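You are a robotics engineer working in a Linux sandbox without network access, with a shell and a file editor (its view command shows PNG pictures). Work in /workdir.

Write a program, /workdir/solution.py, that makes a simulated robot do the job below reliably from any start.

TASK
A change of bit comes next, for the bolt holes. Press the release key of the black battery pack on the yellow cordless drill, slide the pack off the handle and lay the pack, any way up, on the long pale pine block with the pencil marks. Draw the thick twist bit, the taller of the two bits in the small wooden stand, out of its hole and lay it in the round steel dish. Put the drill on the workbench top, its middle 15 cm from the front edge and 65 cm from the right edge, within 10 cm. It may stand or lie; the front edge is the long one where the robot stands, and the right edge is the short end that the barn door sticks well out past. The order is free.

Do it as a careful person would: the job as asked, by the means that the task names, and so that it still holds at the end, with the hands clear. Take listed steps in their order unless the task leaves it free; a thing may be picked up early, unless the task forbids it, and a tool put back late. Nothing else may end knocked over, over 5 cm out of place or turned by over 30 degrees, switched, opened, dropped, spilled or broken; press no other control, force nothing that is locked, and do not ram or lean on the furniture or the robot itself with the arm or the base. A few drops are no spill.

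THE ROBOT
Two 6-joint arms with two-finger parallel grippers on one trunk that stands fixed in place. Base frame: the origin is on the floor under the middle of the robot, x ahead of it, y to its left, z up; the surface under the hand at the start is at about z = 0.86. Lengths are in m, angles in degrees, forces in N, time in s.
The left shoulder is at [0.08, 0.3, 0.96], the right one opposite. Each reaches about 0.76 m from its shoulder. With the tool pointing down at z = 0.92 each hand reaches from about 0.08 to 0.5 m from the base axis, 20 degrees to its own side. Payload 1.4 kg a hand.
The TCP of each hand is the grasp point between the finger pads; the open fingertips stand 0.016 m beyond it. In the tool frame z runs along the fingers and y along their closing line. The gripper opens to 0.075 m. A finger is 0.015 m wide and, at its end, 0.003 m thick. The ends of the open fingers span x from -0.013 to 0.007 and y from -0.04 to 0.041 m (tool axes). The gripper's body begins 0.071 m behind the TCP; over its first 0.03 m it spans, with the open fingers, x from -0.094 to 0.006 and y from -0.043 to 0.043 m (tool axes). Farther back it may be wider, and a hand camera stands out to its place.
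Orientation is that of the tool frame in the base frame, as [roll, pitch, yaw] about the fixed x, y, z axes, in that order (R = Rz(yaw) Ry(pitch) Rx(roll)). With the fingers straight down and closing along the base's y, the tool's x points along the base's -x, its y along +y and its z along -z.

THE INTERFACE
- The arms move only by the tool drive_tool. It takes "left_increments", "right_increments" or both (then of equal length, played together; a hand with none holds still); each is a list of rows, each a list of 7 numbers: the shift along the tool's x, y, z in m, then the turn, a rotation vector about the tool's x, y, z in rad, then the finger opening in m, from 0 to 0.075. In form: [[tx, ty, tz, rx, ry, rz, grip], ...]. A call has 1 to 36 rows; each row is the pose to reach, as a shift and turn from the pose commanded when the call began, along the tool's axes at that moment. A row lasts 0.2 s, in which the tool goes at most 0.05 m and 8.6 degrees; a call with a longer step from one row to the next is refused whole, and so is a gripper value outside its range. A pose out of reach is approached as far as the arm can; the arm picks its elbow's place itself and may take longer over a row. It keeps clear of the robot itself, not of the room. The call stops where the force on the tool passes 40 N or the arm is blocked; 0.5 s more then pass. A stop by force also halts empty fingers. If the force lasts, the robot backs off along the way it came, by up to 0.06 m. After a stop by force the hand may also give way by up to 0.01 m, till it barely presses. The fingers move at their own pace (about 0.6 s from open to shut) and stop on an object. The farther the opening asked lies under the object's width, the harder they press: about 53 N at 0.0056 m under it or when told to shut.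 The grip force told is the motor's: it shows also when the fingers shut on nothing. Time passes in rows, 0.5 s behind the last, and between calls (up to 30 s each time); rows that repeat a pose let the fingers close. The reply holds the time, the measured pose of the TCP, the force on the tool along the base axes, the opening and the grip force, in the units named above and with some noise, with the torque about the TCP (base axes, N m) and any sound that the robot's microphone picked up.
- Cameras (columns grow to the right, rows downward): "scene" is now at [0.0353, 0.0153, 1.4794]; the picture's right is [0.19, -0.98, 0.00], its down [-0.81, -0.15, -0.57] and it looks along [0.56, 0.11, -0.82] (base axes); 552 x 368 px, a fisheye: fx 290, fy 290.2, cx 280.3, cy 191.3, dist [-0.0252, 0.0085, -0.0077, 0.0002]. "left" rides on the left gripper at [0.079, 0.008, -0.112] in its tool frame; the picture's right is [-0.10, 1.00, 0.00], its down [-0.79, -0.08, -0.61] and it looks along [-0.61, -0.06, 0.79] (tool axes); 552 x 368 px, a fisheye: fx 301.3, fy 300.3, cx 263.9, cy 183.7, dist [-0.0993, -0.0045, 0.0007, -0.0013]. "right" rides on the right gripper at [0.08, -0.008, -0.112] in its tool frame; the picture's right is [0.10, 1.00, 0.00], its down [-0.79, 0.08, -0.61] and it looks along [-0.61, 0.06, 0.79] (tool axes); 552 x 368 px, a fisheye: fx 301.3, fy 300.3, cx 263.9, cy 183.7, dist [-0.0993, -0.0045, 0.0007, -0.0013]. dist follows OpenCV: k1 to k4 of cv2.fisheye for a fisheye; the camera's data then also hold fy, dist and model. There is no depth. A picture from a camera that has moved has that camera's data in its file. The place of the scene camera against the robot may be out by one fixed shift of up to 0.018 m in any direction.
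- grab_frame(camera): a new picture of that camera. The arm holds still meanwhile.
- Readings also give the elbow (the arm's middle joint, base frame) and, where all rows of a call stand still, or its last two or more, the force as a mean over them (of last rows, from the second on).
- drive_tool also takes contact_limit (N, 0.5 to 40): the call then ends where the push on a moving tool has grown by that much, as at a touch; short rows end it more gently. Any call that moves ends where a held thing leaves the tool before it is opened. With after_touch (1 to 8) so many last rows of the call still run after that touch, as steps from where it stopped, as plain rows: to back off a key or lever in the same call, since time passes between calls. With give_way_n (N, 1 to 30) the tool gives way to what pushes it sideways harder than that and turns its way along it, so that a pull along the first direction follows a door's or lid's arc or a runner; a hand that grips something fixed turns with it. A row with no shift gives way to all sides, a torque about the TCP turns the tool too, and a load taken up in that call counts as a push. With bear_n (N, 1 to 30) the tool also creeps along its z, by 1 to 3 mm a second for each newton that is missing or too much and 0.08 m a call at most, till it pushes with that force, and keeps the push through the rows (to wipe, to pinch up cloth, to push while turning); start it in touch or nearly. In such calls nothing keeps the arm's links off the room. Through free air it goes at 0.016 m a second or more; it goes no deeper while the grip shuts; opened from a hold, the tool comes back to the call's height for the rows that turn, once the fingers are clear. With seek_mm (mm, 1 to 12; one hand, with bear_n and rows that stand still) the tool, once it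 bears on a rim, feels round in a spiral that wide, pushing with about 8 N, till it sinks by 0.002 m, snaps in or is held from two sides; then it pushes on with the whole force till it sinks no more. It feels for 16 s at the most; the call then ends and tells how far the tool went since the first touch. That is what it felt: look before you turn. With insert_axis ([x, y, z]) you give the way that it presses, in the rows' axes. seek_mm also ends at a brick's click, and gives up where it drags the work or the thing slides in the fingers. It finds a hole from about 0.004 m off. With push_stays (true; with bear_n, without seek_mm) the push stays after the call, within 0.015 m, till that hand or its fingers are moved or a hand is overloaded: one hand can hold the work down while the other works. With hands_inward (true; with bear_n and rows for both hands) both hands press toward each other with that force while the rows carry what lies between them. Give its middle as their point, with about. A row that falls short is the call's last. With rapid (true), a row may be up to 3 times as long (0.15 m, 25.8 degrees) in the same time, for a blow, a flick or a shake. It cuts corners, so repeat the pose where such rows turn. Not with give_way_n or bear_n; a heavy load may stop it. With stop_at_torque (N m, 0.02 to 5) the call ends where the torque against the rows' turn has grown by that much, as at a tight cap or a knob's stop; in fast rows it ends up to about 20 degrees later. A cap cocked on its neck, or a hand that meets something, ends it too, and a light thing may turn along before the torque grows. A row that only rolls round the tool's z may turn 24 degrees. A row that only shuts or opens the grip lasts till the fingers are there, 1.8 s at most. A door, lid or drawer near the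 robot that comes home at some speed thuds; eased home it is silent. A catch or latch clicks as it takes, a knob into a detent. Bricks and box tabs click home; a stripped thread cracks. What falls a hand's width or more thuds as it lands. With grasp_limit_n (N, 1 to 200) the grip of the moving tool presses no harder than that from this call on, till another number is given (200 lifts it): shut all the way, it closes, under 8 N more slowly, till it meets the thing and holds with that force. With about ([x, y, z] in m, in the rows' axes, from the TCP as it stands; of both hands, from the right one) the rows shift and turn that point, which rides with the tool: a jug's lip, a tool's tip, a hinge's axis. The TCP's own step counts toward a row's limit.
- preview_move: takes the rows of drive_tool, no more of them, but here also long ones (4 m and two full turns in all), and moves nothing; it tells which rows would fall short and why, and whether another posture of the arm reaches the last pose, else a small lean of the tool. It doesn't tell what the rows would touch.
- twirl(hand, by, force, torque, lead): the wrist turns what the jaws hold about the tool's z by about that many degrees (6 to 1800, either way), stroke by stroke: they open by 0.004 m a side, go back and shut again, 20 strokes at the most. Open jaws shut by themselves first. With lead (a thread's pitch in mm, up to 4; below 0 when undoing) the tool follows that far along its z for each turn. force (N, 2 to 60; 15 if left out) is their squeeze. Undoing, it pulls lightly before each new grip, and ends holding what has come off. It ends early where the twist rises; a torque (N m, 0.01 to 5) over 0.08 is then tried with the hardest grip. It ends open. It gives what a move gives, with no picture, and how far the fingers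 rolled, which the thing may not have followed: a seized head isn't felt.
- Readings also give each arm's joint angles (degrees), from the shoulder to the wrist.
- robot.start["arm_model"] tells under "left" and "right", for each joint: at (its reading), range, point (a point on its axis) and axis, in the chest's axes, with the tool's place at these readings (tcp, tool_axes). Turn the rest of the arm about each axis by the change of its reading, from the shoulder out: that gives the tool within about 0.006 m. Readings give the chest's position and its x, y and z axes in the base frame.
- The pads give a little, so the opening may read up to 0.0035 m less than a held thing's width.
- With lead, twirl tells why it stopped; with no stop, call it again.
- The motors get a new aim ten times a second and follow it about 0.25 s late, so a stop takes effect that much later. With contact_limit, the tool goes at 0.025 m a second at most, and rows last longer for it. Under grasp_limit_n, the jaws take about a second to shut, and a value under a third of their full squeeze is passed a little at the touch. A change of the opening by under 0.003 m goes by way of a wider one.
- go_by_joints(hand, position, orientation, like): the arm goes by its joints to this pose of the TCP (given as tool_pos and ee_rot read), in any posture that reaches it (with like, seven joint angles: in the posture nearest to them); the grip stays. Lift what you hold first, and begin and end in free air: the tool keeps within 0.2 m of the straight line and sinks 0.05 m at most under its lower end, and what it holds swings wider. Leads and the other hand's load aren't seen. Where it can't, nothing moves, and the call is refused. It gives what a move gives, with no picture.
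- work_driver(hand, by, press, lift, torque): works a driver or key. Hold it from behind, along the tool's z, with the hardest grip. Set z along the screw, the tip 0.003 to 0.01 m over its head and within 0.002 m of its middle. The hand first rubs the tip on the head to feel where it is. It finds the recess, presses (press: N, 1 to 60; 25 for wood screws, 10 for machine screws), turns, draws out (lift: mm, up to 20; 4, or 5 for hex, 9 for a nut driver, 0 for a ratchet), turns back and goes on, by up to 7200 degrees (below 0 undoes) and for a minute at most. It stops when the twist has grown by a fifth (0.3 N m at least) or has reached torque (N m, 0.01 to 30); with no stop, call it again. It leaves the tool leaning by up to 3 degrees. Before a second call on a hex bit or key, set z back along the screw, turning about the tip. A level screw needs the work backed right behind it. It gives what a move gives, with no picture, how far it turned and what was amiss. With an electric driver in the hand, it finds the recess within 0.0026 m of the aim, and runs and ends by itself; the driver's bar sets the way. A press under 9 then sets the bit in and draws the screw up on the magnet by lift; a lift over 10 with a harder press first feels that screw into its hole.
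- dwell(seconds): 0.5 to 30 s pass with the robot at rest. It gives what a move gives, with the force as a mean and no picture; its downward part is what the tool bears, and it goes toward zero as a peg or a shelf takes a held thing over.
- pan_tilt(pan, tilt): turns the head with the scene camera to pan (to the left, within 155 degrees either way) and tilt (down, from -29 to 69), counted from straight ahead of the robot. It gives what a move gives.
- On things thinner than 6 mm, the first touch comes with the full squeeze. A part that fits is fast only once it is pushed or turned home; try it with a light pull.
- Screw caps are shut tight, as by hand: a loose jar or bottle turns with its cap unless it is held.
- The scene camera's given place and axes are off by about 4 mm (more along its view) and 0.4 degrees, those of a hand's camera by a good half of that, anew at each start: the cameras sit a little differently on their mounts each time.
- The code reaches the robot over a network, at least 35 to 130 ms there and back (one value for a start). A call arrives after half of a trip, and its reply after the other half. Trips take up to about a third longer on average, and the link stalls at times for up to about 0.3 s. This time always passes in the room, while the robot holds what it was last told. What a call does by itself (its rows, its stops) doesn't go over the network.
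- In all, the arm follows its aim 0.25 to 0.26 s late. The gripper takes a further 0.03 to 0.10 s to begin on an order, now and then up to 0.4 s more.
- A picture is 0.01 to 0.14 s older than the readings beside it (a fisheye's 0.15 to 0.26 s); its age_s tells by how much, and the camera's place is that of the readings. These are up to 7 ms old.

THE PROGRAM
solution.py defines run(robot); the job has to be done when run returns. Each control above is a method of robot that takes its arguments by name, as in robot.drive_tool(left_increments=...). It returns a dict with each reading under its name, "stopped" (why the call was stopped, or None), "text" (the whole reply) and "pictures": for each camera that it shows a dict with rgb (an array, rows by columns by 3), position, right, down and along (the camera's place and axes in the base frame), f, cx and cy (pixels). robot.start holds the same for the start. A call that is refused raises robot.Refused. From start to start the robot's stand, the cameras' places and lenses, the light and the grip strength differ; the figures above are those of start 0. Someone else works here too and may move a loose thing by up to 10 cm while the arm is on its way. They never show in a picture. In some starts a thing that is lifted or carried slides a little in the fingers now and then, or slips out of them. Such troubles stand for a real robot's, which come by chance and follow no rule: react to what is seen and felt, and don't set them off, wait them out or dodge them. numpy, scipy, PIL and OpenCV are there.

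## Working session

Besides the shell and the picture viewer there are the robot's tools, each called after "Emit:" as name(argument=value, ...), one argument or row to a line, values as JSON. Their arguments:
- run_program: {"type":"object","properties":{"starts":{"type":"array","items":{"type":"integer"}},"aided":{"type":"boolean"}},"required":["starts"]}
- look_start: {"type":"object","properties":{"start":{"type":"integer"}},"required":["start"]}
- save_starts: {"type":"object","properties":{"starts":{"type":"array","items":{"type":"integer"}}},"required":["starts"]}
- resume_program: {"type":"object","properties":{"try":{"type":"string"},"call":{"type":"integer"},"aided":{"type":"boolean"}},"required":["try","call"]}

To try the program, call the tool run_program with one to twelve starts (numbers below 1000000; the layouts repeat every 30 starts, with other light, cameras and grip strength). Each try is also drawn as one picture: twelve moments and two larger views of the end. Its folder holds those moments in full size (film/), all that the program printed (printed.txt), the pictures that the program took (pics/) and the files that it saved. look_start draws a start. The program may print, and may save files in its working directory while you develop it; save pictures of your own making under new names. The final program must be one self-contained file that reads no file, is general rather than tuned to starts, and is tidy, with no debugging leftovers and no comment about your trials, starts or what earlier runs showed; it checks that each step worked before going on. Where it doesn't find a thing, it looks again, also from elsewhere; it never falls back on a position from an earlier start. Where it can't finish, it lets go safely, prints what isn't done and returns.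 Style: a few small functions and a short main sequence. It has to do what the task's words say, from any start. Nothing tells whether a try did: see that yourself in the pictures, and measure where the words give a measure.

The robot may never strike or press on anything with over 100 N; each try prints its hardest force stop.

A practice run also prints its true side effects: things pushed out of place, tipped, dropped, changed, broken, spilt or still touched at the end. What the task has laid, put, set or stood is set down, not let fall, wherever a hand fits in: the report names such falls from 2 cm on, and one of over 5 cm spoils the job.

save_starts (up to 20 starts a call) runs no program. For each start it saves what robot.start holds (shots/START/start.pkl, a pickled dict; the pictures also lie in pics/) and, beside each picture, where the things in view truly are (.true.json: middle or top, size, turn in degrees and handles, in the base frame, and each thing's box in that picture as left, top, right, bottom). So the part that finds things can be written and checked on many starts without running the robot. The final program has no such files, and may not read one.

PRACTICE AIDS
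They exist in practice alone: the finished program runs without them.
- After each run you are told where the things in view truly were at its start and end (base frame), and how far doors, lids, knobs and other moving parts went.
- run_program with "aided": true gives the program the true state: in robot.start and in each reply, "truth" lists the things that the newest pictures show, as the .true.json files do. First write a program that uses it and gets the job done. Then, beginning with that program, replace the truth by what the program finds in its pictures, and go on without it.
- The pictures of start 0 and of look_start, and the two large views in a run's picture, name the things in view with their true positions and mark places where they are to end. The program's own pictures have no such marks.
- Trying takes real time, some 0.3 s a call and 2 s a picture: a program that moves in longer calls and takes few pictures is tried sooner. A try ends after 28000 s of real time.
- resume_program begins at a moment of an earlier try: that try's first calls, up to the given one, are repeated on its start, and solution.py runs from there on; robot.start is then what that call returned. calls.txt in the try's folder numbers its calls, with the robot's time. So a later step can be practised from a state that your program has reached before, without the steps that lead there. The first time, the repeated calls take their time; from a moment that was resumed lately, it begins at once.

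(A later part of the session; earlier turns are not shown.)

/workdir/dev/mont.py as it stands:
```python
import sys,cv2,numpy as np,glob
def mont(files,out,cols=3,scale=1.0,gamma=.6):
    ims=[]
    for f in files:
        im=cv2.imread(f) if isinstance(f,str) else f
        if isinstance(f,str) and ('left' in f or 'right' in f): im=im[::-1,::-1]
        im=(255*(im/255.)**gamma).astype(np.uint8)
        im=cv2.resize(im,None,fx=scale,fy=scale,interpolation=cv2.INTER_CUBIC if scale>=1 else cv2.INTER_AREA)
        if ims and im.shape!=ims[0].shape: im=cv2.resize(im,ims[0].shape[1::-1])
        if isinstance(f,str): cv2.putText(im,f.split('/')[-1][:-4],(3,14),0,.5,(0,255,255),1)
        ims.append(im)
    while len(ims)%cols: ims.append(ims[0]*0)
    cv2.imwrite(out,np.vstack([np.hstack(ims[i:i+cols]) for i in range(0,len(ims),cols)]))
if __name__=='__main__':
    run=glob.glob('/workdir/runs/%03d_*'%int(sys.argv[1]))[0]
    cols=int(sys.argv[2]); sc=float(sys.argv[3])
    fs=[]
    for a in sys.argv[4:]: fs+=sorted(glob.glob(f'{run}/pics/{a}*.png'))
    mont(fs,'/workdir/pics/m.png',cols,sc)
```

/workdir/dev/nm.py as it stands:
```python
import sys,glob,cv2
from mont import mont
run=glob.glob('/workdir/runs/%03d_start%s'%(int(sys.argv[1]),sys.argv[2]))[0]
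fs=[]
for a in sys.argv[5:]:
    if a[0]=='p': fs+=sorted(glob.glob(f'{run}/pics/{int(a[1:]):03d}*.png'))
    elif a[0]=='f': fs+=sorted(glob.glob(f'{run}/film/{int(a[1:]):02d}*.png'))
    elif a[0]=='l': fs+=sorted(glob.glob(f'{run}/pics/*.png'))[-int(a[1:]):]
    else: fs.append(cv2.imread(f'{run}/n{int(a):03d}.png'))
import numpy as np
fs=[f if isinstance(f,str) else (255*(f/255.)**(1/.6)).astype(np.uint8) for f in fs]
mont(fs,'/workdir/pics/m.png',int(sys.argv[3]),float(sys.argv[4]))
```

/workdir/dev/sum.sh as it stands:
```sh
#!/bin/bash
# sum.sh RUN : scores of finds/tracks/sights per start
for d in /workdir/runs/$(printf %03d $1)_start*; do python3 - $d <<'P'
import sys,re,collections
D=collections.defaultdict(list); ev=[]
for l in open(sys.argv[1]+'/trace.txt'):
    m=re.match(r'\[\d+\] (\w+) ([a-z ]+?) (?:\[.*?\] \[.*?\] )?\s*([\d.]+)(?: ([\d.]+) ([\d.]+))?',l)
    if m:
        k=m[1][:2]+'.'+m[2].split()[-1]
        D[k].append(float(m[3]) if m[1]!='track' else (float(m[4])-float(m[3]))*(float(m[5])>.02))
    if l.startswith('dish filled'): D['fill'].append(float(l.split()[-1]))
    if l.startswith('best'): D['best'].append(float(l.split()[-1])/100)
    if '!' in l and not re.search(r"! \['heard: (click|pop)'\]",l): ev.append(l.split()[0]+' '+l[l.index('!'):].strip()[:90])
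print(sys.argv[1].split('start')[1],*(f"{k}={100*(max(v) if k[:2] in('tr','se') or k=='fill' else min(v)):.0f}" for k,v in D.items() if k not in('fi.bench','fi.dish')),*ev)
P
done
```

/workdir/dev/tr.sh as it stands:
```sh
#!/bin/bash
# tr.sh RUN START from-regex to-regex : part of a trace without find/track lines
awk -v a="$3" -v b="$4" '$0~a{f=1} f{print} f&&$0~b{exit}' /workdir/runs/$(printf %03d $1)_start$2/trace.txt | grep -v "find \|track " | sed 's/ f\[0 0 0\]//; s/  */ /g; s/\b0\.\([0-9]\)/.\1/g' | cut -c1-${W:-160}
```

Emit:
run_program(
  starts=[212,213,216,217,219,220,221,222],
)

```text
start 212: the program ran to its end; ended at 287 s after 146 calls; force stops 0; side effects: none; picture: runs/022_start212/film.png
truly, at the start (base frame, m): cordless drill middle [0.72, 0.075, 0.918], turned -180.0 degrees; black battery pack middle [0.72, 0.199, 0.924], turned -180.0 degrees; pine test block middle [0.51, 0.34, 0.879], turned -90.0 degrees; 3/8 inch twist bit middle [0.58, -0.112, 0.933], turned 180.0 degrees; steel parts dish middle [0.535, -0.309, 0.88], turned 180.0 degrees; workbench top top [0.695, 0.34, 0.86], turned -180.0 degrees; bit stand middle [0.58, -0.16, 0.877], turned -90.0 degrees; 1/8 inch pilot bit middle [0.58, -0.16, 0.915], turned 180.0 degrees; hex bolt middle [0.682, -0.338, 0.888], turned -163.0 degrees; hex bolt middle [0.702, -0.273, 0.866], turned -109.0 degrees; hex bolt middle [0.703, -0.221, 0.866], turned 83.0 degrees; hex bolt middle [0.702, -0.154, 0.866], turned -143.0 degrees; hex nut middle [0.738, -0.332, 0.864], turned 180.0 degrees; hex nut middle [0.751, -0.244, 0.864], turned -134.0 degrees; flat washer middle [0.786, -0.322, 0.861], turned -169.0 degrees; flat washer middle [0.778, -0.211, 0.861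], turned -125.0 degrees
truly, at the end (base frame, m): cordless drill middle [0.52, 0.075, 0.918], turned 169.0 degrees; black battery pack middle [0.504, 0.339, 0.954], turned 162.0 degrees; pine test block middle [0.51, 0.34, 0.879], turned -90.0 degrees; 3/8 inch twist bit middle [0.545, -0.334, 0.889], turned 50.0 degrees; steel parts dish middle [0.535, -0.309, 0.88], turned 180.0 degrees; workbench top top [0.695, 0.34, 0.86], turned -180.0 degrees; black battery pack release key middle [0.496, 0.316, 0.999], turned to -0.0 degrees (shut 0.0, open 9.0)
truly, parts that move: black battery pack release key turns from 0 (shut) to 9 (open) degrees: -0 at the start, -0 to 9 on the way, -0 at the end; drill gear slider slides from 0 (shut) to 12 (open) mm: -0 at the start, -0 to -0 on the way, -0 at the end; drill clutch collar turns from 0 (shut) to 240 (open) degrees: 0 at the start, 0 to 0 on the way, 0 at the end; drill chuck turns from 0 (shut) to 360 (open) degrees: 0 at the start, 0 to 0 on the way, -0 at the end; chuck sleeve turns from 0 (shut) to 180 (open) degrees: 0 at the start, 0 to 0 on the way, 0 at the end; drill direction switch slides from -5 (shut) to 5 (open) mm: 5 at the start, 5 to 5 on the way, 5 at the end; drill trigger slides from 0 (shut) to 9 (open) mm: -0 at the start, -0 to -0 on the way, -0 at the end
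All done.

start 213: the program ran to its end; ended at 283 s after 138 calls; force stops 0; side effects: none; picture: runs/022_start213/film.png
truly, at the start (base frame, m): cordless drill middle [0.72, 0.125, 0.918], turned -180.0 degrees; black battery pack middle [0.72, 0.249, 0.924], turned -180.0 degrees; pine test block middle [0.51, 0.39, 0.879], turned -90.0 degrees; 3/8 inch twist bit middle [0.58, -0.062, 0.933], turned 180.0 degrees; steel parts dish middle [0.535, -0.259, 0.88], turned 180.0 degrees; workbench top top [0.695, 0.39, 0.86], turned -180.0 degrees; bit stand middle [0.58, -0.11, 0.877], turned -90.0 degrees; 1/8 inch pilot bit middle [0.58, -0.11, 0.915], turned 180.0 degrees; hex bolt middle [0.682, -0.288, 0.888], turned -163.0 degrees; hex bolt middle [0.702, -0.223, 0.866], turned -109.0 degrees; hex bolt middle [0.703, -0.171, 0.866], turned 83.0 degrees; hex bolt middle [0.702, -0.104, 0.866], turned -143.0 degrees; hex nut middle [0.751, -0.194, 0.864], turned -134.0 degrees; hex nut middle [0.768, -0.219, 0.864], turned -157.0 degrees; flat washer middle [0.778, -0.161, 0.861], turned -125.0 degrees; hex nut middle [0.774, -0.122, 0.864], turned -111.0 degrees
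truly, at the end (base frame, m): cordless drill middle [0.534, 0.114, 0.918], turned 170.0 degrees; black battery pack middle [0.498, 0.391, 0.954], turned 164.0 degrees; pine test block middle [0.51, 0.39, 0.879], turned -90.0 degrees; 3/8 inch twist bit middle [0.535, -0.262, 0.893], turned 159.0 degrees; steel parts dish middle [0.535, -0.259, 0.88], turned 176.0 degrees; workbench top top [0.695, 0.39, 0.86], turned -180.0 degrees; black battery pack release key middle [0.491, 0.368, 0.999], turned to -0.0 degrees (shut 0.0, open 9.0)
truly, parts that move: black battery pack release key turns from 0 (shut) to 9 (open) degrees: -0 at the start, -0 to 9 on the way, -0 at the end; drill gear slider slides from 0 (shut) to 12 (open) mm: -0 at the start, -0 to -0 on the way, -0 at the end; drill clutch collar turns from 0 (shut) to 240 (open) degrees: 0 at the start, 0 to 0 on the way, 0 at the end; drill chuck turns from 0 (shut) to 360 (open) degrees: 0 at the start, 0 to 0 on the way, -0 at the end; chuck sleeve turns from 0 (shut) to 180 (open) degrees: 0 at the start, 0 to 0 on the way, 0 at the end; drill direction switch slides from -5 (shut) to 5 (open) mm: 5 at the start, 5 to 5 on the way, 5 at the end; drill trigger slides from 0 (shut) to 9 (open) mm: -0 at the start, -0 to -0 on the way, -0 at the end
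All done.

start 216: the program ran to its end; ended at 277 s after 139 calls; force stops 0; side effects: none; picture: runs/022_start216/film.png
truly, at the start (base frame, m): cordless drill middle [0.72, 0.125, 0.918], turned -180.0 degrees; black battery pack middle [0.72, 0.249, 0.924], turned -180.0 degrees; pine test block middle [0.51, 0.39, 0.879], turned -90.0 degrees; 3/8 inch twist bit middle [0.58, -0.062, 0.933], turned 180.0 degrees; steel parts dish middle [0.535, -0.259, 0.88], turned 180.0 degrees; workbench top top [0.695, 0.39, 0.86], turned -180.0 degrees; bit stand middle [0.58, -0.11, 0.877], turned -90.0 degrees; 1/8 inch pilot bit middle [0.58, -0.11, 0.915], turned 180.0 degrees; hex bolt middle [0.682, -0.288, 0.888], turned -163.0 degrees; hex bolt middle [0.702, -0.223, 0.866], turned -109.0 degrees; hex bolt middle [0.703, -0.171, 0.866], turned 83.0 degrees; hex nut middle [0.738, -0.282, 0.864], turned 180.0 degrees; hex bolt middle [0.702, -0.104, 0.866], turned -143.0 degrees; hex nut middle [0.751, -0.194, 0.864], turned -134.0 degrees; flat washer middle [0.778, -0.161, 0.861], turned -125.0 degrees; hex nut middle [0.774, -0.122, 0.864], turned -111.0 degrees
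truly, at the end (base frame, m): cordless drill middle [0.553, 0.115, 0.918], turned 176.0 degrees; black battery pack middle [0.497, 0.386, 0.954], turned -178.0 degrees; pine test block middle [0.51, 0.39, 0.879], turned -90.0 degrees; 3/8 inch twist bit middle [0.537, -0.261, 0.893], turned 156.0 degrees; steel parts dish middle [0.535, -0.257, 0.88], turned 177.0 degrees; workbench top top [0.695, 0.39, 0.86], turned -180.0 degrees; black battery pack release key middle [0.498, 0.362, 0.999], turned to -0.0 degrees (shut 0.0, open 9.0)
truly, parts that move: black battery pack release key turns from 0 (shut) to 9 (open) degrees: -0 at the start, -0 to 9 on the way, -0 at the end; drill gear slider slides from 0 (shut) to 12 (open) mm: -0 at the start, -0 to -0 on the way, -0 at the end; drill clutch collar turns from 0 (shut) to 240 (open) degrees: 0 at the start, 0 to 0 on the way, 0 at the end; drill chuck turns from 0 (shut) to 360 (open) degrees: 0 at the start, 0 to 0 on the way, 0 at the end; chuck sleeve turns from 0 (shut) to 180 (open) degrees: 0 at the start, 0 to 0 on the way, 0 at the end; drill direction switch slides from -5 (shut) to 5 (open) mm: 5 at the start, 5 to 5 on the way, 5 at the end; drill trigger slides from 0 (shut) to 9 (open) mm: -0 at the start, -0 to -0 on the way, -0 at the end
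All done.

start 217: the program ran to its end; ended at 286 s after 147 calls; force stops 0; side effects: none; picture: runs/022_start217/film.png
truly, at the start (base frame, m): cordless drill middle [0.67, 0.075, 0.918], turned -180.0 degrees; black battery pack middle [0.67, 0.199, 0.924], turned -180.0 degrees; pine test block middle [0.46, 0.34, 0.879], turned -90.0 degrees; 3/8 inch twist bit middle [0.53, -0.112, 0.933], turned 180.0 degrees; steel parts dish middle [0.485, -0.309, 0.88], turned 180.0 degrees; workbench top top [0.645, 0.34, 0.86], turned -180.0 degrees; bit stand middle [0.53, -0.16, 0.877], turned -90.0 degrees; 1/8 inch pilot bit middle [0.53, -0.16, 0.915], turned 180.0 degrees; black battery pack release key middle [0.67, 0.177, 0.97], turned to -0.0 degrees (shut 0.0, open 9.0); drill trigger middle [0.67, 0.062, 0.935], slid to -0.0 (shut 0.0, open 0.009); hex bolt middle [0.632, -0.338, 0.888], turned -163.0 degrees; drill direction switch middle [0.665, 0.039, 0.923], slid to 0.005 (shut -0.005, open 0.005); hex bolt middle [0.652, -0.273, 0.866], turned -109.0 degrees; hex bolt middle [0.653, -0.221, 0.866], turned 83.0 degrees; drill clutch collar middle [0.67, 0.003, 0.992], turned to 0.0 degrees (shut 0.0, open 240.0); hex bolt middle [0.652, -0.154, 0.866], turned -143.0 degrees
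truly, at the end (base frame, m): cordless drill middle [0.514, 0.067, 0.918], turned 169.0 degrees; black battery pack middle [0.449, 0.323, 0.954], turned 166.0 degrees; pine test block middle [0.46, 0.34, 0.879], turned -90.0 degrees; 3/8 inch twist bit middle [0.495, -0.3, 0.89], turned -128.0 degrees; steel parts dish middle [0.482, -0.303, 0.88], turned 174.0 degrees; workbench top top [0.645, 0.34, 0.86], turned -180.0 degrees; black battery pack release key middle [0.443, 0.3, 0.999], turned to -0.0 degrees (shut 0.0, open 9.0)
truly, parts that move: black battery pack release key turns from 0 (shut) to 9 (open) degrees: -0 at the start, -0 to 9 on the way, -0 at the end; drill trigger slides from 0 (shut) to 9 (open) mm: -0 at the start, -0 to -0 on the way, -0 at the end; drill direction switch slides from -5 (shut) to 5 (open) mm: 5 at the start, 5 to 5 on the way, 5 at the end; drill clutch collar turns from 0 (shut) to 240 (open) degrees: 0 at the start, 0 to 0 on the way, 0 at the end; drill gear slider slides from 0 (shut) to 12 (open) mm: -0 at the start, -0 to -0 on the way, -0 at the end; drill chuck turns from 0 (shut) to 360 (open) degrees: 0 at the start, 0 to 0 on the way, -0 at the end; chuck sleeve turns from 0 (shut) to 180 (open) degrees: 0 at the start, 0 to 0 on the way, 0 at the end
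All done.

start 219: the program ran to its end; ended at 154 s after 73 calls; force stops 0; side effects: none; picture: runs/022_start219/film.png
truly, at the start (base frame, m): cordless drill middle [0.72, 0.125, 0.918], turned -180.0 degrees; black battery pack middle [0.72, 0.249, 0.924], turned -180.0 degrees; pine test block middle [0.51, 0.39, 0.879], turned -90.0 degrees; 3/8 inch twist bit middle [0.58, -0.062, 0.933], turned 180.0 degrees; steel parts dish middle [0.535, -0.259, 0.88], turned 180.0 degrees; workbench top top [0.695, 0.39, 0.86], turned -180.0 degrees; bit stand middle [0.58, -0.11, 0.877], turned -90.0 degrees; 1/8 inch pilot bit middle [0.58, -0.11, 0.915], turned 180.0 degrees; hex bolt middle [0.682, -0.288, 0.888], turned -163.0 degrees; hex bolt middle [0.702, -0.223, 0.866], turned -109.0 degrees; hex bolt middle [0.703, -0.171, 0.866], turned 83.0 degrees; hex nut middle [0.738, -0.282, 0.864], turned 180.0 degrees; hex bolt middle [0.702, -0.104, 0.866], turned -143.0 degrees; hex nut middle [0.751, -0.194, 0.864], turned -134.0 degrees; hex nut middle [0.768, -0.219, 0.864], turned -157.0 degrees; flat washer middle [0.778, -0.161, 0.861], turned -125.0 degrees
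truly, at the end (base frame, m): cordless drill middle [0.72, 0.125, 0.918], turned -180.0 degrees; black battery pack middle [0.72, 0.249, 0.924], turned -180.0 degrees; pine test block middle [0.51, 0.39, 0.879], turned -90.0 degrees; 3/8 inch twist bit middle [0.535, -0.263, 0.893], turned 150.0 degrees; steel parts dish middle [0.536, -0.259, 0.88], turned 173.0 degrees; workbench top top [0.695, 0.39, 0.86], turned -180.0 degrees
truly, parts that move: black battery pack release key turns from 0 (shut) to 9 (open) degrees: -0 at the start, -0 to -0 on the way, -0 at the end; drill gear slider slides from 0 (shut) to 12 (open) mm: -0 at the start, -0 to -0 on the way, -0 at the end; drill clutch collar turns from 0 (shut) to 240 (open) degrees: 0 at the start, 0 to 0 on the way, 0 at the end; drill chuck turns from 0 (shut) to 360 (open) degrees: 0 at the start, 0 to 0 on the way, 0 at the end; chuck sleeve turns from 0 (shut) to 180 (open) degrees: 0 at the start, 0 to 0 on the way, 0 at the end; drill direction switch slides from -5 (shut) to 5 (open) mm: 5 at the start, 5 to 5 on the way, 5 at the end
Setback: there is no safe way to move the drill
Setback: there is no safe way to move the drill
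Setback: there is no safe way to move the drill
Setback: there is no safe way to move the drill
Setback: there is no safe way to move the drill
Setback: there is no safe way to take off the pack
Setback: there is no safe way to take off the pack
Setback: there is no safe way to take off the pack
Setback: there is no safe way to take off the pack
Setback: there is no safe way to take off the pack
Not done: the drill is not at its place; the pack is not on the pine block

start 220: the program ran to its end; ended at 286 s after 139 calls; force stops 0; side effects: none; picture: runs/022_start220/film.png
truly, at the start (base frame, m): cordless drill middle [0.67, 0.075, 0.918], turned -180.0 degrees; black battery pack middle [0.67, 0.199, 0.924], turned -180.0 degrees; pine test block middle [0.46, 0.34, 0.879], turned -90.0 degrees; 3/8 inch twist bit middle [0.53, -0.112, 0.933], turned 180.0 degrees; steel parts dish middle [0.485, -0.309, 0.88], turned 180.0 degrees; workbench top top [0.645, 0.34, 0.86], turned -180.0 degrees; bit stand middle [0.53, -0.16, 0.877], turned -90.0 degrees; 1/8 inch pilot bit middle [0.53, -0.16, 0.915], turned 180.0 degrees; black battery pack release key middle [0.67, 0.177, 0.97], turned to -0.0 degrees (shut 0.0, open 9.0); hex bolt middle [0.632, -0.338, 0.888], turned -163.0 degrees; drill trigger middle [0.67, 0.062, 0.935], slid to -0.0 (shut 0.0, open 0.009); drill direction switch middle [0.665, 0.039, 0.923], slid to 0.005 (shut -0.005, open 0.005); hex bolt middle [0.652, -0.273, 0.866], turned -109.0 degrees; hex bolt middle [0.653, -0.221, 0.866], turned 83.0 degrees; drill clutch collar middle [0.67, 0.003, 0.992], turned to 0.0 degrees (shut 0.0, open 240.0); hex bolt middle [0.652, -0.154, 0.866], turned -143.0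 degrees
truly, at the end (base frame, m): cordless drill middle [0.493, 0.054, 0.918], turned 165.0 degrees; black battery pack middle [0.452, 0.337, 0.954], turned 166.0 degrees; pine test block middle [0.46, 0.34, 0.879], turned -90.0 degrees; 3/8 inch twist bit middle [0.485, -0.31, 0.891], turned 174.0 degrees; steel parts dish middle [0.485, -0.307, 0.88], turned -180.0 degrees; workbench top top [0.645, 0.34, 0.86], turned -180.0 degrees; black battery pack release key middle [0.446, 0.314, 0.999], turned to -0.0 degrees (shut 0.0, open 9.0)
truly, parts that move: black battery pack release key turns from 0 (shut) to 9 (open) degrees: -0 at the start, -0 to 9 on the way, -0 at the end; drill trigger slides from 0 (shut) to 9 (open) mm: -0 at the start, -0 to -0 on the way, -0 at the end; drill direction switch slides from -5 (shut) to 5 (open) mm: 5 at the start, 5 to 5 on the way, 5 at the end; drill clutch collar turns from 0 (shut) to 240 (open) degrees: 0 at the start, 0 to 0 on the way, 0 at the end; drill gear slider slides from 0 (shut) to 12 (open) mm: -0 at the start, -0 to -0 on the way, -0 at the end; drill chuck turns from 0 (shut) to 360 (open) degrees: 0 at the start, 0 to 0 on the way, 0 at the end; chuck sleeve turns from 0 (shut) to 180 (open) degrees: 0 at the start, 0 to 0 on the way, 0 at the end
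All done.

start 221: the program ran to its end; ended at 430 s after 204 calls; force stops 0; side effects: none; picture: runs/022_start221/film.png
truly, at the start (base frame, m): cordless drill middle [0.72, 0.075, 0.918], turned -180.0 degrees; black battery pack middle [0.72, 0.199, 0.924], turned -180.0 degrees; pine test block middle [0.51, 0.34, 0.879], turned -90.0 degrees; 3/8 inch twist bit middle [0.58, -0.112, 0.933], turned 180.0 degrees; steel parts dish middle [0.535, -0.309, 0.88], turned 180.0 degrees; workbench top top [0.695, 0.34, 0.86], turned -180.0 degrees; 1/8 inch pilot bit middle [0.58, -0.16, 0.915], turned 180.0 degrees; bit stand middle [0.58, -0.16, 0.877], turned -90.0 degrees; hex bolt middle [0.682, -0.338, 0.888], turned -163.0 degrees; hex bolt middle [0.702, -0.273, 0.866], turned -109.0 degrees; hex bolt middle [0.703, -0.221, 0.866], turned 83.0 degrees; hex bolt middle [0.702, -0.154, 0.866], turned -143.0 degrees; hex nut middle [0.738, -0.332, 0.864], turned 180.0 degrees; hex nut middle [0.751, -0.244, 0.864], turned -134.0 degrees; hex nut middle [0.768, -0.269, 0.864], turned -157.0 degrees; flat washer middle [0.786, -0.322, 0.861], turned -169.0 degrees
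truly, at the end (base frame, m): cordless drill middle [0.52, 0.064, 0.918], turned 169.0 degrees; black battery pack middle [0.494, 0.336, 0.954], turned 169.0 degrees; pine test block middle [0.51, 0.34, 0.879], turned -90.0 degrees; 3/8 inch twist bit middle [0.538, -0.309, 0.893], turned -165.0 degrees; steel parts dish middle [0.535, -0.313, 0.88], turned 180.0 degrees; workbench top top [0.695, 0.34, 0.86], turned -180.0 degrees; black battery pack release key middle [0.49, 0.313, 0.999], turned to -0.0 degrees (shut 0.0, open 9.0)
truly, parts that move: black battery pack release key turns from 0 (shut) to 9 (open) degrees: -0 at the start, -0 to 9 on the way, -0 at the end; drill gear slider slides from 0 (shut) to 12 (open) mm: -0 at the start, -0 to -0 on the way, -0 at the end; drill clutch collar turns from 0 (shut) to 240 (open) degrees: 0 at the start, 0 to 0 on the way, 0 at the end; drill chuck turns from 0 (shut) to 360 (open) degrees: 0 at the start, 0 to 0 on the way, 0 at the end; chuck sleeve turns from 0 (shut) to 180 (open) degrees: 0 at the start, 0 to 0 on the way, 0 at the end; drill direction switch slides from -5 (shut) to 5 (open) mm: 5 at the start, 5 to 5 on the way, 5 at the end; drill trigger slides from 0 (shut) to 9 (open) mm: -0 at the start, -0 to -0 on the way, -0 at the end
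Setback: the left hand missed its grip on the drill
Setback: the left hand missed its grip on the drill
Setback: the left hand missed its grip on the drill
All done.

start 222: the program ran to its end; ended at 277 s after 138 calls; force stops 0; side effects: none; picture: runs/022_start222/film.png
truly, at the start (base frame, m): cordless drill middle [0.72, 0.125, 0.918], turned -180.0 degrees; black battery pack middle [0.72, 0.249, 0.924], turned -180.0 degrees; pine test block middle [0.51, 0.39, 0.879], turned -90.0 degrees; 3/8 inch twist bit middle [0.58, -0.062, 0.933], turned 180.0 degrees; steel parts dish middle [0.535, -0.259, 0.88], turned 180.0 degrees; workbench top top [0.695, 0.39, 0.86], turned -180.0 degrees; bit stand middle [0.58, -0.11, 0.877], turned -90.0 degrees; 1/8 inch pilot bit middle [0.58, -0.11, 0.915], turned 180.0 degrees; hex bolt middle [0.682, -0.288, 0.888], turned -163.0 degrees; hex bolt middle [0.702, -0.223, 0.866], turned -109.0 degrees; hex bolt middle [0.703, -0.171, 0.866], turned 83.0 degrees; hex nut middle [0.738, -0.282, 0.864], turned 180.0 degrees; hex bolt middle [0.702, -0.104, 0.866], turned -143.0 degrees; hex nut middle [0.751, -0.194, 0.864], turned -134.0 degrees; hex nut middle [0.768, -0.219, 0.864], turned -157.0 degrees; flat washer middle [0.778, -0.161, 0.861], turned -125.0 degrees
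truly, at the end (base frame, m): cordless drill middle [0.541, 0.117, 0.918], turned 177.0 degrees; black battery pack middle [0.501, 0.381, 0.954], turned -179.0 degrees; pine test block middle [0.51, 0.39, 0.879], turned -90.0 degrees; 3/8 inch twist bit middle [0.536, -0.263, 0.893], turned 163.0 degrees; steel parts dish middle [0.535, -0.26, 0.88], turned 174.0 degrees; workbench top top [0.695, 0.39, 0.86], turned -180.0 degrees; black battery pack release key middle [0.501, 0.358, 0.999], turned to -0.0 degrees (shut 0.0, open 9.0)
truly, parts that move: black battery pack release key turns from 0 (shut) to 9 (open) degrees: -0 at the start, -0 to 9 on the way, -0 at the end; drill clutch collar turns from 0 (shut) to 240 (open) degrees: 0 at the start, 0 to 0 on the way, 0 at the end; drill gear slider slides from 0 (shut) to 12 (open) mm: -0 at the start, -0 to -0 on the way, -0 at the end; drill chuck turns from 0 (shut) to 360 (open) degrees: 0 at the start, 0 to 0 on the way, -0 at the end; chuck sleeve turns from 0 (shut) to 180 (open) degrees: 0 at the start, 0 to 0 on the way, 0 at the end; drill direction switch slides from -5 (shut) to 5 (open) mm: 5 at the start, 5 to 5 on the way, 5 at the end; drill trigger slides from 0 (shut) to 9 (open) mm: -0 at the start, -0 to -0 on the way, -0 at the end
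All done.
```

```bash
cd /workdir; dev/sum.sh 22; grep -n "find drill\|best\|find bench\|find pine" runs/022_start219/trace.txt | head -14; echo; dev/tr.sh 22 221 "best take off" "best lay the pack" | grep "sight\|take\|Setb\|o[0-5][0-9]\.\|!" | head -40
```

```text
212 fi.block=79 fi.drill=79 fi.stand=80 fill=13 best=-14 tr.stand=0 si.stand=47 si.dish=45 tr.drill=-0 si.drill=34 tr.block=0 se.drill=16 fi.pack=87
213 fi.block=74 fi.drill=74 fi.stand=75 fill=20 best=-14 tr.stand=0 si.stand=45 si.dish=51 tr.drill=-0 si.drill=34 tr.block=0 se.drill=16 fi.pack=84
216 fi.block=75 fi.drill=72 fi.stand=83 fill=21 best=-14 tr.stand=0 si.stand=46 si.dish=52 tr.drill=0 si.drill=33 tr.block=0 se.drill=16 fi.pack=85
217 fi.block=83 fi.drill=74 fi.stand=79 fill=15 best=-14 tr.stand=0 si.stand=39 si.dish=50 tr.drill=0 si.drill=32 tr.block=0 se.drill=18 fi.pack=91
219 fi.block=112 fi.drill=75 fi.stand=85 fill=20 best=-inf tr.stand=0 si.stand=44 si.dish=52
220 fi.block=86 fi.drill=73 fi.stand=79 fill=20 best=-14 tr.stand=-0 si.stand=47 si.dish=54 tr.drill=0 si.drill=35 tr.block=0 se.drill=17 fi.pack=91
221 fi.block=77 fi.drill=80 fi.stand=85 fill=22 best=-14 tr.stand=0 si.stand=40 si.dish=43 tr.drill=-0 si.drill=32 tr.block=0 se.drill=16 fi.pack=96
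222 fi.block=81 fi.drill=69 fi.stand=80 fill=18 best=-14 tr.stand=0 si.stand=46 si.dish=54 tr.drill=0 si.drill=33 tr.block=0 se.drill=15 fi.pack=90
5:[1] find bench [ 0.412 -0.736  0.86 ] [ 0.  0. -0.] 0.88
6:[2] find pine block [0.526 0.403 0.86 ] [  -0.   -0. -179.] 1.15
7:[3] find drill [0.739 0.133 0.859] [-1.  0. -0.] 0.76
12:best take the bit 12.5
26:best lay the thick bit down -14.0
40:[12] find pine block [0.525 0.403 0.86 ] [  -0.   -0. -179.] 1.13
41:[13] find drill [0.738 0.133 0.859] [-1.  0. -1.] 0.75
46:best move the drill -78.7
48:[16] find pine block [0.524 0.403 0.86 ] [  -0.   -0. -179.] 1.13
49:[17] find drill [0.739 0.133 0.859] [-1.  0. -1.] 0.76
54:best move the drill -78.7
56:[20] find pine block [0.524 0.403 0.86 ] [  -0.   -0. -179.] 1.13
57:[21] find drill [0.738 0.133 0.859] [-1.  0. -1.] 0.75
62:best move the drill -78.7

best take off the pack -.7
take drill left [[-.77, .0, .64, -.01], [.0, 1.0, .0, .12], [-.64, .0, -.77, .12]]
[25] sight drill [.529 .056 .858] [ -2. 1. -12.] .40 [7 3 7][1.8 .2 1.1]
[27] sight drill [.531 .056 .858] [ -2. 1. -13.] .35 [ 1 -1 -2][ .1 -.2 .4]
Setback: the left hand missed its grip on the drill
best take off the pack -.7
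take drill left [[-.77, .0, .64, -.01], [.0, 1.0, .0, .12], [-.64, .0, -.77, .12]]
[33] sight drill [.528 .057 .858] [ -2. 1. -12.] .39 [3 1 3][ 1.2 -.4 .3]
[35] sight drill [.53 .058 .858] [ -2. 1. -12.] .35 [ 1 0 -2][ .1 -.1 .3]
Setback: the left hand missed its grip on the drill
best take off the pack -.7
take drill left [[-.77, .0, .64, -.01], [.0, 1.0, .0, .12], [-.64, .0, -.77, .12]]
[41] sight drill [.53 .058 .858] [ -2. 1. -11.] .39 [6 1 3][ 1.1 .1 -.1]
[43] sight drill [.531 .058 .858] [ -2. 1. -12.] .36 [ 0 -1 -2][ .3 -.6 .7]
Setback: the left hand missed its grip on the drill
best take off the pack -.7
take drill left [[-.77, .0, .64, -.01], [.0, 1.0, .0, .12], [-.64, .0, -.77, .12]]
[49] sight drill [.529 .059 .858] [ -2. 1. -12.] .40 [2 0 3][ 1.2 -.5 .3]
[51] sight drill [.53 .06 .858] [ -2. 1. -13.] .36 [ 1 -1 -1][ .1 -0. .1]
#157 t340 l [.557 .187 .975] e[3 1 4][0 -1 0] F[0 1 4] o50.1 ! ['heard: click']
#158 t342 l [.557 .188 .975] e[0 1 1][0 0 0] F[4 -1 2] o50.1
take drill right [[.37, -.5, .78, -.0], [-.91, .0, .42, .04], [-.21, -.87, -.45, .04]]
[53] sight drill [.533 .063 .858] [ -2. 1. -14.] .33 [ 8 -1 -8][-4.5 -.5 -3.3]
[55] sight drill [.53 .065 .858] [ -2. 1. -14.] .32 [ 3 -1 -2][ .2 -.1 .3]
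#174 t370 r [.536 .107 .894] e[-2 0 -3][0 1 0] F[-3 -2 0] o49.1
#175 t371 r [.536 .108 .894] e[-1 1 0][0 0 0] F[-2 -2 0] o49.1
#176 t373 r [.535 .109 .89 ] e[-1 2 -4][0 0 1] f[0 0 -9] F[-1 1 11] o49.1
#177 t374 l [.558 .189 .975] e[1 1 0][0 0 0] F[0 0 -1] o50.0
#178 t375 l [.558 .189 .976] e[1 1 1][0 0 0] f[0 0 2] F[0 0 -2] o49.8
#179 t377 l [.558 .188 .976] e[1 0 1][0 0 0] f[0 0 5] F[0 0 -5] o49.8
#180 t378 l [.558 .189 .977] e[1 0 1][0 0 0] f[0 0 7] F[4 -1 -6] o49.8
#181 t380 l [.558 .189 .977] e[1 1 0][0 0 0] f[0 0 9] F[0 0 -10] o49.8
#182 t381 l [.558 .189 .978] e[1 1 1][0 0 0] f[0 0 11] F[4 -1 -11] o49.8
#183 t382 l [.557 .189 .999] e[0 0 21][0 -2 0] f[0 0 13] F[1 0 -8] o49.8 ! ['heard: pop']
#184 t386 l [.549 .191 1.078] e[-10 0 3][0 1 0] f[0 0 6] F[-6 1 -10] o49.8
```

```bash
cd /workdir; awk '/best take off/{f=1} f' runs/022_start221/trace.txt | grep -B3 -A2 "Setback" | cut -c1-150; cd dev; python3 nm.py 22 219 1 1.6 1
```

```text
#83 t186 l [0.552 0.183 0.97 ] e[-3 1 -1][0 1 0] f[0 0 0] F[-5 1 -1] o74.8
#84 t187 l [0.556 0.182 0.971] e[1 0 0][0 0 0] f[0 0 0] F[-7 1 -2] o74.8
#87 t194 l [0.556 0.18 0.971] e[1 -2 0][-1 0 0] f[0 0 0] F[-3 1 0] o66.9
Setback: the left hand missed its grip on the drill
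#88 t195 l [0.555 0.179 0.971] e[0 -1 0][0 0 0] f[0 0 0] F[0 0 0] o66.9
#89 t196 l [0.555 0.179 0.971] e[0 0 0][0 0 0] f[0 0 0] F[-1 1 -1] o75.0
--
#105 t232 l [0.531 0.189 1.003] e[2 -1 1][0 0 0] f[0 0 0] F[-3 0 -2] o75.0
#106 t234 l [0.551 0.184 0.97 ] e[-2 0 -1][0 0 0] f[0 0 0] F[-5 0 -1] o75.0
#109 t241 l [0.551 0.183 0.971] e[-2 -2 0][0 0 0] f[0 0 0] F[-3 2 1] o66.8
Setback: the left hand missed its grip on the drill
#110 t242 l [0.551 0.182 0.971] e[0 -1 0][0 0 0] f[0 0 0] F[3 -1 1] o66.8
#111 t243 l [0.551 0.182 0.971] e[0 0 0][0 0 0] f[0 0 0] F[3 0 2] o75.0
--
#127 t282 l [0.531 0.189 1.004] e[2 -1 2][0 0 0] f[0 0 0] F[-5 0 -2] o75.0
#128 t284 l [0.552 0.184 0.97 ] e[-2 0 -1][0 0 0] f[0 0 0] F[-5 1 -1] o75.0
#131 t291 l [0.552 0.183 0.971] e[-2 -1 0][0 1 0] f[0 0 0] F[-5 1 -2] o66.6
Setback: the left hand missed its grip on the drill
#132 t292 l [0.552 0.182 0.971] e[0 -1 0][0 0 0] f[0 0 0] F[1 0 1] o66.6
#133 t294 l [0.552 0.182 0.971] e[0 -1 0][0 0 0] f[0 0 0] F[1 0 0] o75.0
```

View /workdir/pics/m.png

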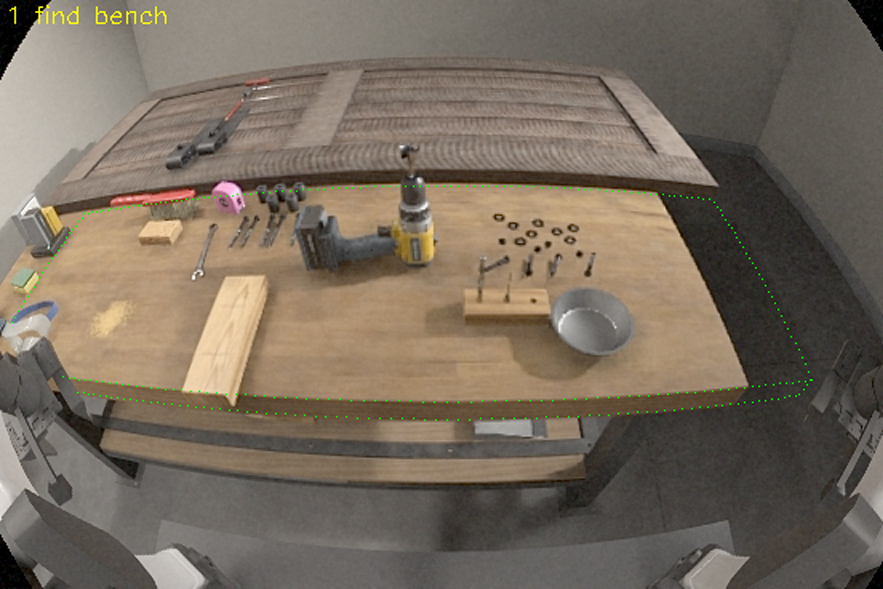

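```bash
cd /workdir/dev; cat load.py; cat t20.py | head -50; python3 nm.py 22 221 3 0.8 27 p17 p18 2>&1 | tail -2; ls ../runs/022_start221/pics | head -40 | tr '\n' ' '
```

```text
import glob,pickle,time,json,sys
for _f in sorted(glob.glob('/workdir/src/[a-y]_*.py')): exec(compile(open(_f).read(),_f,'exec'))
from mont import mont
def bright(rgb,s=1,g=.6):
    im=(255*(rgb[...,::-1]/255.)**g).astype(np.uint8)
    return cv2.resize(im,None,fx=s,fy=s,interpolation=cv2.INTER_CUBIC)
def over(im,v,th,pose,cam=None,s=1,col=(0,255,0)):
    cam=v.camera if cam is None else cam
    eye=place(inv(pose),cam[:3,3]); P,_,_=outline(th.solids,eye,.012*norm(eye-th.solids[0].middle)/s)
    for u in (v.project(place(pose,P),cam)+.5)*s-.5: cv2.circle(im,tuple(np.round(u).astype(int).tolist()),0,col,-1)
def seated(): return STAND+[Solid(place(BIT_SEAT,BIT[0].corners),'steel')]
OFF={}
for o,ss in [((0,0),[0,3,6,9,12,15,18]),((-.05,-.05),[1,4,7,10,13,16,19]),((0,-.05),[2,11,14,17,20,21,22,25,26,27]),((-.1,-.15),[5,8,23,24,28,29])]:
    for s in ss: OFF[s]=np.r_[o,0]
def truth(st):
    o=shift(OFF[st%30]); out={}
    for n,so,p in [('drill',DRILL+SEATED_PACK,shift([.72,.1238,.8585])@turn(X,-1.15)),('block',BLOCK,shift([.51,.39,.86])),('stand',seated(),shift([.58,-.11,.86])),('dish',DISH,shift([.535,-.259,.86])),('bench',BENCH,shift([.4,-.56,.86]))]:
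        out[n]=Thing(n,so); out[n].pose=o@p
    return out
def rdpose(rd,n):
    T=shift(rd[n+'_tool_pos']); T[:3,:3]=Rotation.from_euler('xyz',rd[n+'_ee_rot'],degrees=True).as_matrix(); return T
def handview(r):
    (n,c),=r['pictures'].items(); v=View(c); M=rdpose(r['read'],n)
    for h in hand_hulls(r['read'][n+'_opening']): v.hide(place(M,h))
    return n,v,M
from load import *
import load
OUT=[];IMS=[]
def note(kind,thing,view,cam,*vals,**k):
    if isinstance(thing,Part):
        tr=TR.get({'pack':'black battery pack','thick bit':'3/8 inch twist bit'}[thing.name])
        OUT.append(f"{thing.name[-4:]} "+'/'.join(f'{v*100:.0f}' for v in vals)+('' if thing.pose is None else f" d{((thing.pose[:3,3]-tr['centre'])*1000).round().astype(int)} tilt{np.degrees(np.arccos(abs(thing.pose[2,2]))):.0f}/{tr.get('tilt',0):.0f}"))
        u=view.project(np.array(tr['centre'])).astype(int); im=bright(view.picture['rgb'],3)
        if thing.pose is not None: over(im,view,thing,thing.pose,s=3)
        IMS.append(im[3*(u[1]-35):3*(u[1]+35),3*(u[0]-35):3*(u[0]+35)])
    elif kind=='seat': OUT.append(f'seat{vals[0]*100:.0f}')
load.note=note
for run in sys.argv[1:]:
    run,_,sel=run.partition(':')
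    L=pickle.load(open(f'../runs/{run}/log.pkl','rb')); TR={}
    class R:
        start=L[0]
        pan_tilt=dwell=staticmethod(lambda **k:None)
        n=0
        @staticmethod
        def grab_frame(**k):
            R.n+=1
            if R.n>1: raise KeyError
            return e['rep']
    s=Shop(R); pt=False; s.park=lambda a:None; k=-1
    for e in L[1:]:
        for t in (e.get('rep') or {}).get('truth') or []: TR[t['name']]=t
        if e.get('call')=='pan_tilt':
            pt=True
            for a in s.arms: a.reply=e['rep']
        if e.get('call')=='grab_frame' and pt:
            pt=False; t=time.time(); R.n=0; k+=1
            if k and sel and str(k) not in sel.split(','): continue
            s.bit.handled=k>0; s.pack.handled=abs(TR['black battery pack']['centre'][2]-.924)>.002
            s.bit.laid=norm(np.subtract(TR['3/8 inch twist bit']['centre'],TR['steel parts dish']['centre']))<.03; s.pack.laid=TR['black battery pack']['centre'][2]>.95
            s.bit.last_pose=shift(np.add(TR['3/8 inch twist bit']['centre'],[.01,.01,0] if s.bit.laid else [.03,.05,0])) if s.bit.handled else None; s.pack.last_pose=shift(np.add(TR['black battery pack']['centre'],[.01,.01,0] if s.pack.laid else [.03,.05,0])) if s.pack.handled else None
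            try: s.survey()
            except KeyError: OUT.append('AGAIN')
            print(run,k,f'{time.time()-t:.0f}s',' '.join(' '.join(OUT).split()),[int(x) for x in(s.bit_is_home(),drill_is_placed(s),s.pack_is_home())]); OUT.clear()
IMS+=[0*IMS[0]]*(-len(IMS)%8)
cv2.imwrite('../pics/m.png',np.vstack([np.hstack(IMS[k:k+8]) for k in range(0,len(IMS),8)]))
000_left.json 000_left.png 000_right.json 000_right.png 000_scene.json 000_scene.png 009_scene.json 009_scene.png 012_scene.json 012_scene.png 014_right.json 014_right.png 018_scene.json 018_scene.png 020_right.json 020_right.png 025_right.json 025_right.png 033_right.json 033_right.png 038_right.json 038_right.png 042_right.json 042_right.png 054_scene.json 054_scene.png 057_scene.json 057_scene.png 059_left.json 059_left.png 063_scene.json 063_scene.png 065_left.json 065_left.png 070_left.json 070_left.png 089_scene.json 089_scene.png 092_scene.json 092_scene.png 
```

```bash
cd /workdir/dev; cat nm.py; python3 - <<'P'
import pickle
L=pickle.load(open('../runs/022_start221/log.pkl','rb'))
print([(e['n'],e['kw'].get('camera')) for e in L[1:] if e.get('call')=='grab_frame' and e['kw']['camera']=='left'])
P
ls ../runs/022_start221/pics | grep left.png | tr '\n' ' '
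```

```text
import sys,glob,cv2
from mont import mont
run=glob.glob('/workdir/runs/%03d_start%s'%(int(sys.argv[1]),sys.argv[2]))[0]
fs=[]
for a in sys.argv[5:]:
    if a[0]=='p': fs+=sorted(glob.glob(f'{run}/pics/{int(a[1:]):03d}*.png'))
    elif a[0]=='f': fs+=sorted(glob.glob(f'{run}/film/{int(a[1:]):02d}*.png'))
    elif a[0]=='l': fs+=sorted(glob.glob(f'{run}/pics/*.png'))[-int(a[1:]):]
    else: fs.append(cv2.imread(f'{run}/n{int(a):03d}.png'))
import numpy as np
fs=[f if isinstance(f,str) else (255*(f/255.)**(1/.6)).astype(np.uint8) for f in fs]
mont(fs,'/workdir/pics/m.png',int(sys.argv[3]),float(sys.argv[4]))
[(47, 'left'), (52, 'left'), (56, 'left'), (75, 'left'), (80, 'left'), (86, 'left'), (98, 'left'), (103, 'left'), (108, 'left'), (120, 'left'), (125, 'left'), (130, 'left'), (142, 'left'), (148, 'left'), (156, 'left')]
000_left.png 059_left.png 065_left.png 070_left.png 094_left.png 099_left.png 106_left.png 119_left.png 124_left.png 129_left.png 143_left.png 148_left.png 153_left.png 166_left.png 172_left.png 180_left.png 
```

```bash
cd /workdir/dev; python3 nm.py 22 221 2 1.1 27 p106 p153 p180; awk '/take drill left/{n++} n==5' ../runs/022_start221/trace.txt | head -16 | cut -c1-130; awk '/take drill left/{n++} n==2' ../runs/022_start221/trace.txt | head -16 | cut -c1-130
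```

```text
take drill left [[-0.77, 0.0, 0.64, -0.01], [0.0, 1.0, 0.0, 0.12], [-0.64, 0.0, -0.77, 0.12]]
#139 t316 l [0.477 0.204 1.056] e[-7 1 0][0 0 0] f[0 0 0] F[-4 1 -3] o75.0
[48] track drill [0.53  0.061 0.858] [ -2.   1. -12.] 0.77 0.79 0.00
[49] sight drill [0.529 0.059 0.858] [ -2.   1. -12.] 0.40 [2 0 3][ 1.2 -0.5  0.3]
#143 t324 l [0.518 0.191 1.014] e[-2 -1 4][0 -1 0] f[0 0 0] F[-1 0 2] o75.0
#144 t325 l [0.52 0.193 1.007] e[0 0 -3][0 0 0] f[0 0 0] F[0 -1 0] o75.0
#145 t326 l [0.52 0.192 1.007] e[0 -1 -3][0 0 0] f[0 0 0] F[-3 -1 -2] o75.0
[50] track drill [0.529 0.059 0.858] [ -2.   1. -12.] 0.77 0.80 0.00
[51] sight drill [0.53  0.06  0.858] [ -2.   1. -13.] 0.36 [ 1 -1 -1][ 0.1 -0.   0.1]
#149 t332 l [0.527 0.192 1. ] e[-3 0 -2][0 1 0] f[0 0 0] F[-5 0 -2] o75.0
#150 t332 l [0.531 0.192 1.003] e[1 0 1][0 0 0] f[0 0 0] F[-9 1 -4] o75.0
#151 t334 l [0.553 0.187 0.974] e[-1 1 3][0 0 0] f[0 0 0] F[-4 1 0] o75.0
#152 t336 l [0.555 0.186 0.975] e[1 0 4][0 -1 0] f[0 0 0] F[1 0 2] o75.0
#153 t336 l [0.556 0.186 0.974] e[2 0 3][0 -1 0] f[0 0 0] F[-4 0 1] o75.0
#154 t338 l [0.556 0.186 0.974] e[2 0 3][0 0 0] f[0 0 0] F[-3 1 1] o75.0
#157 t340 l [0.557 0.187 0.975] e[3 1 4][0 -1 0] f[0 0 0] F[0 1 4] o50.1 ! ['heard: click']
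take drill left [[-0.77, 0.0, 0.64, -0.01], [0.0, 1.0, 0.0, 0.12], [-0.64, 0.0, -0.77, 0.12]]
#72 t171 l [0.478 0.205 1.055] e[-5 5 -1][0 0 0] f[0 0 0] F[-3 1 -2] o74.8
[24] track drill [0.53  0.058 0.858] [ -2.   1. -11.] 0.77 0.79 0.00
[25] sight drill [0.529 0.056 0.858] [ -2.   1. -12.] 0.40 [7 3 7][1.8 0.2 1.1]
#76 t177 l [0.521 0.192 1.017] e[0 2 7][0 -1 0] f[0 0 0] F[0 0 2] o74.8
#77 t178 l [0.521 0.19 1.01 ] e[-1 0 0][0 0 0] f[0 0 0] F[0 0 2] o74.8
[26] track drill [0.529 0.056 0.858] [ -2.   1. -12.] 0.76 0.79 0.00
[27] sight drill [0.531 0.056 0.858] [ -2.   1. -13.] 0.35 [ 1 -1 -2][ 0.1 -0.2  0.4]
#81 t183 l [0.528 0.187 0.996] e[-3 -2 -6][0 1 0] f[0 0 0] F[-5 0 -2] o74.8
#82 t184 l [0.531 0.187 1.002] e[0 -1 0][0 0 0] f[0 0 0] F[-4 1 -2] o74.8
#83 t186 l [0.552 0.183 0.97 ] e[-3 1 -1][0 1 0] f[0 0 0] F[-5 1 -1] o74.8
#84 t187 l [0.556 0.182 0.971] e[1 0 0][0 0 0] f[0 0 0] F[-7 1 -2] o74.8
#87 t194 l [0.556 0.18 0.971] e[1 -2 0][-1 0 0] f[0 0 0] F[-3 1 0] o66.9
Setback: the left hand missed its grip on the drill
#88 t195 l [0.555 0.179 0.971] e[0 -1 0][0 0 0] f[0 0 0] F[0 0 0] o66.9
#89 t196 l [0.555 0.179 0.971] e[0 0 0][0 0 0] f[0 0 0] F[-1 1 -1] o75.0
```

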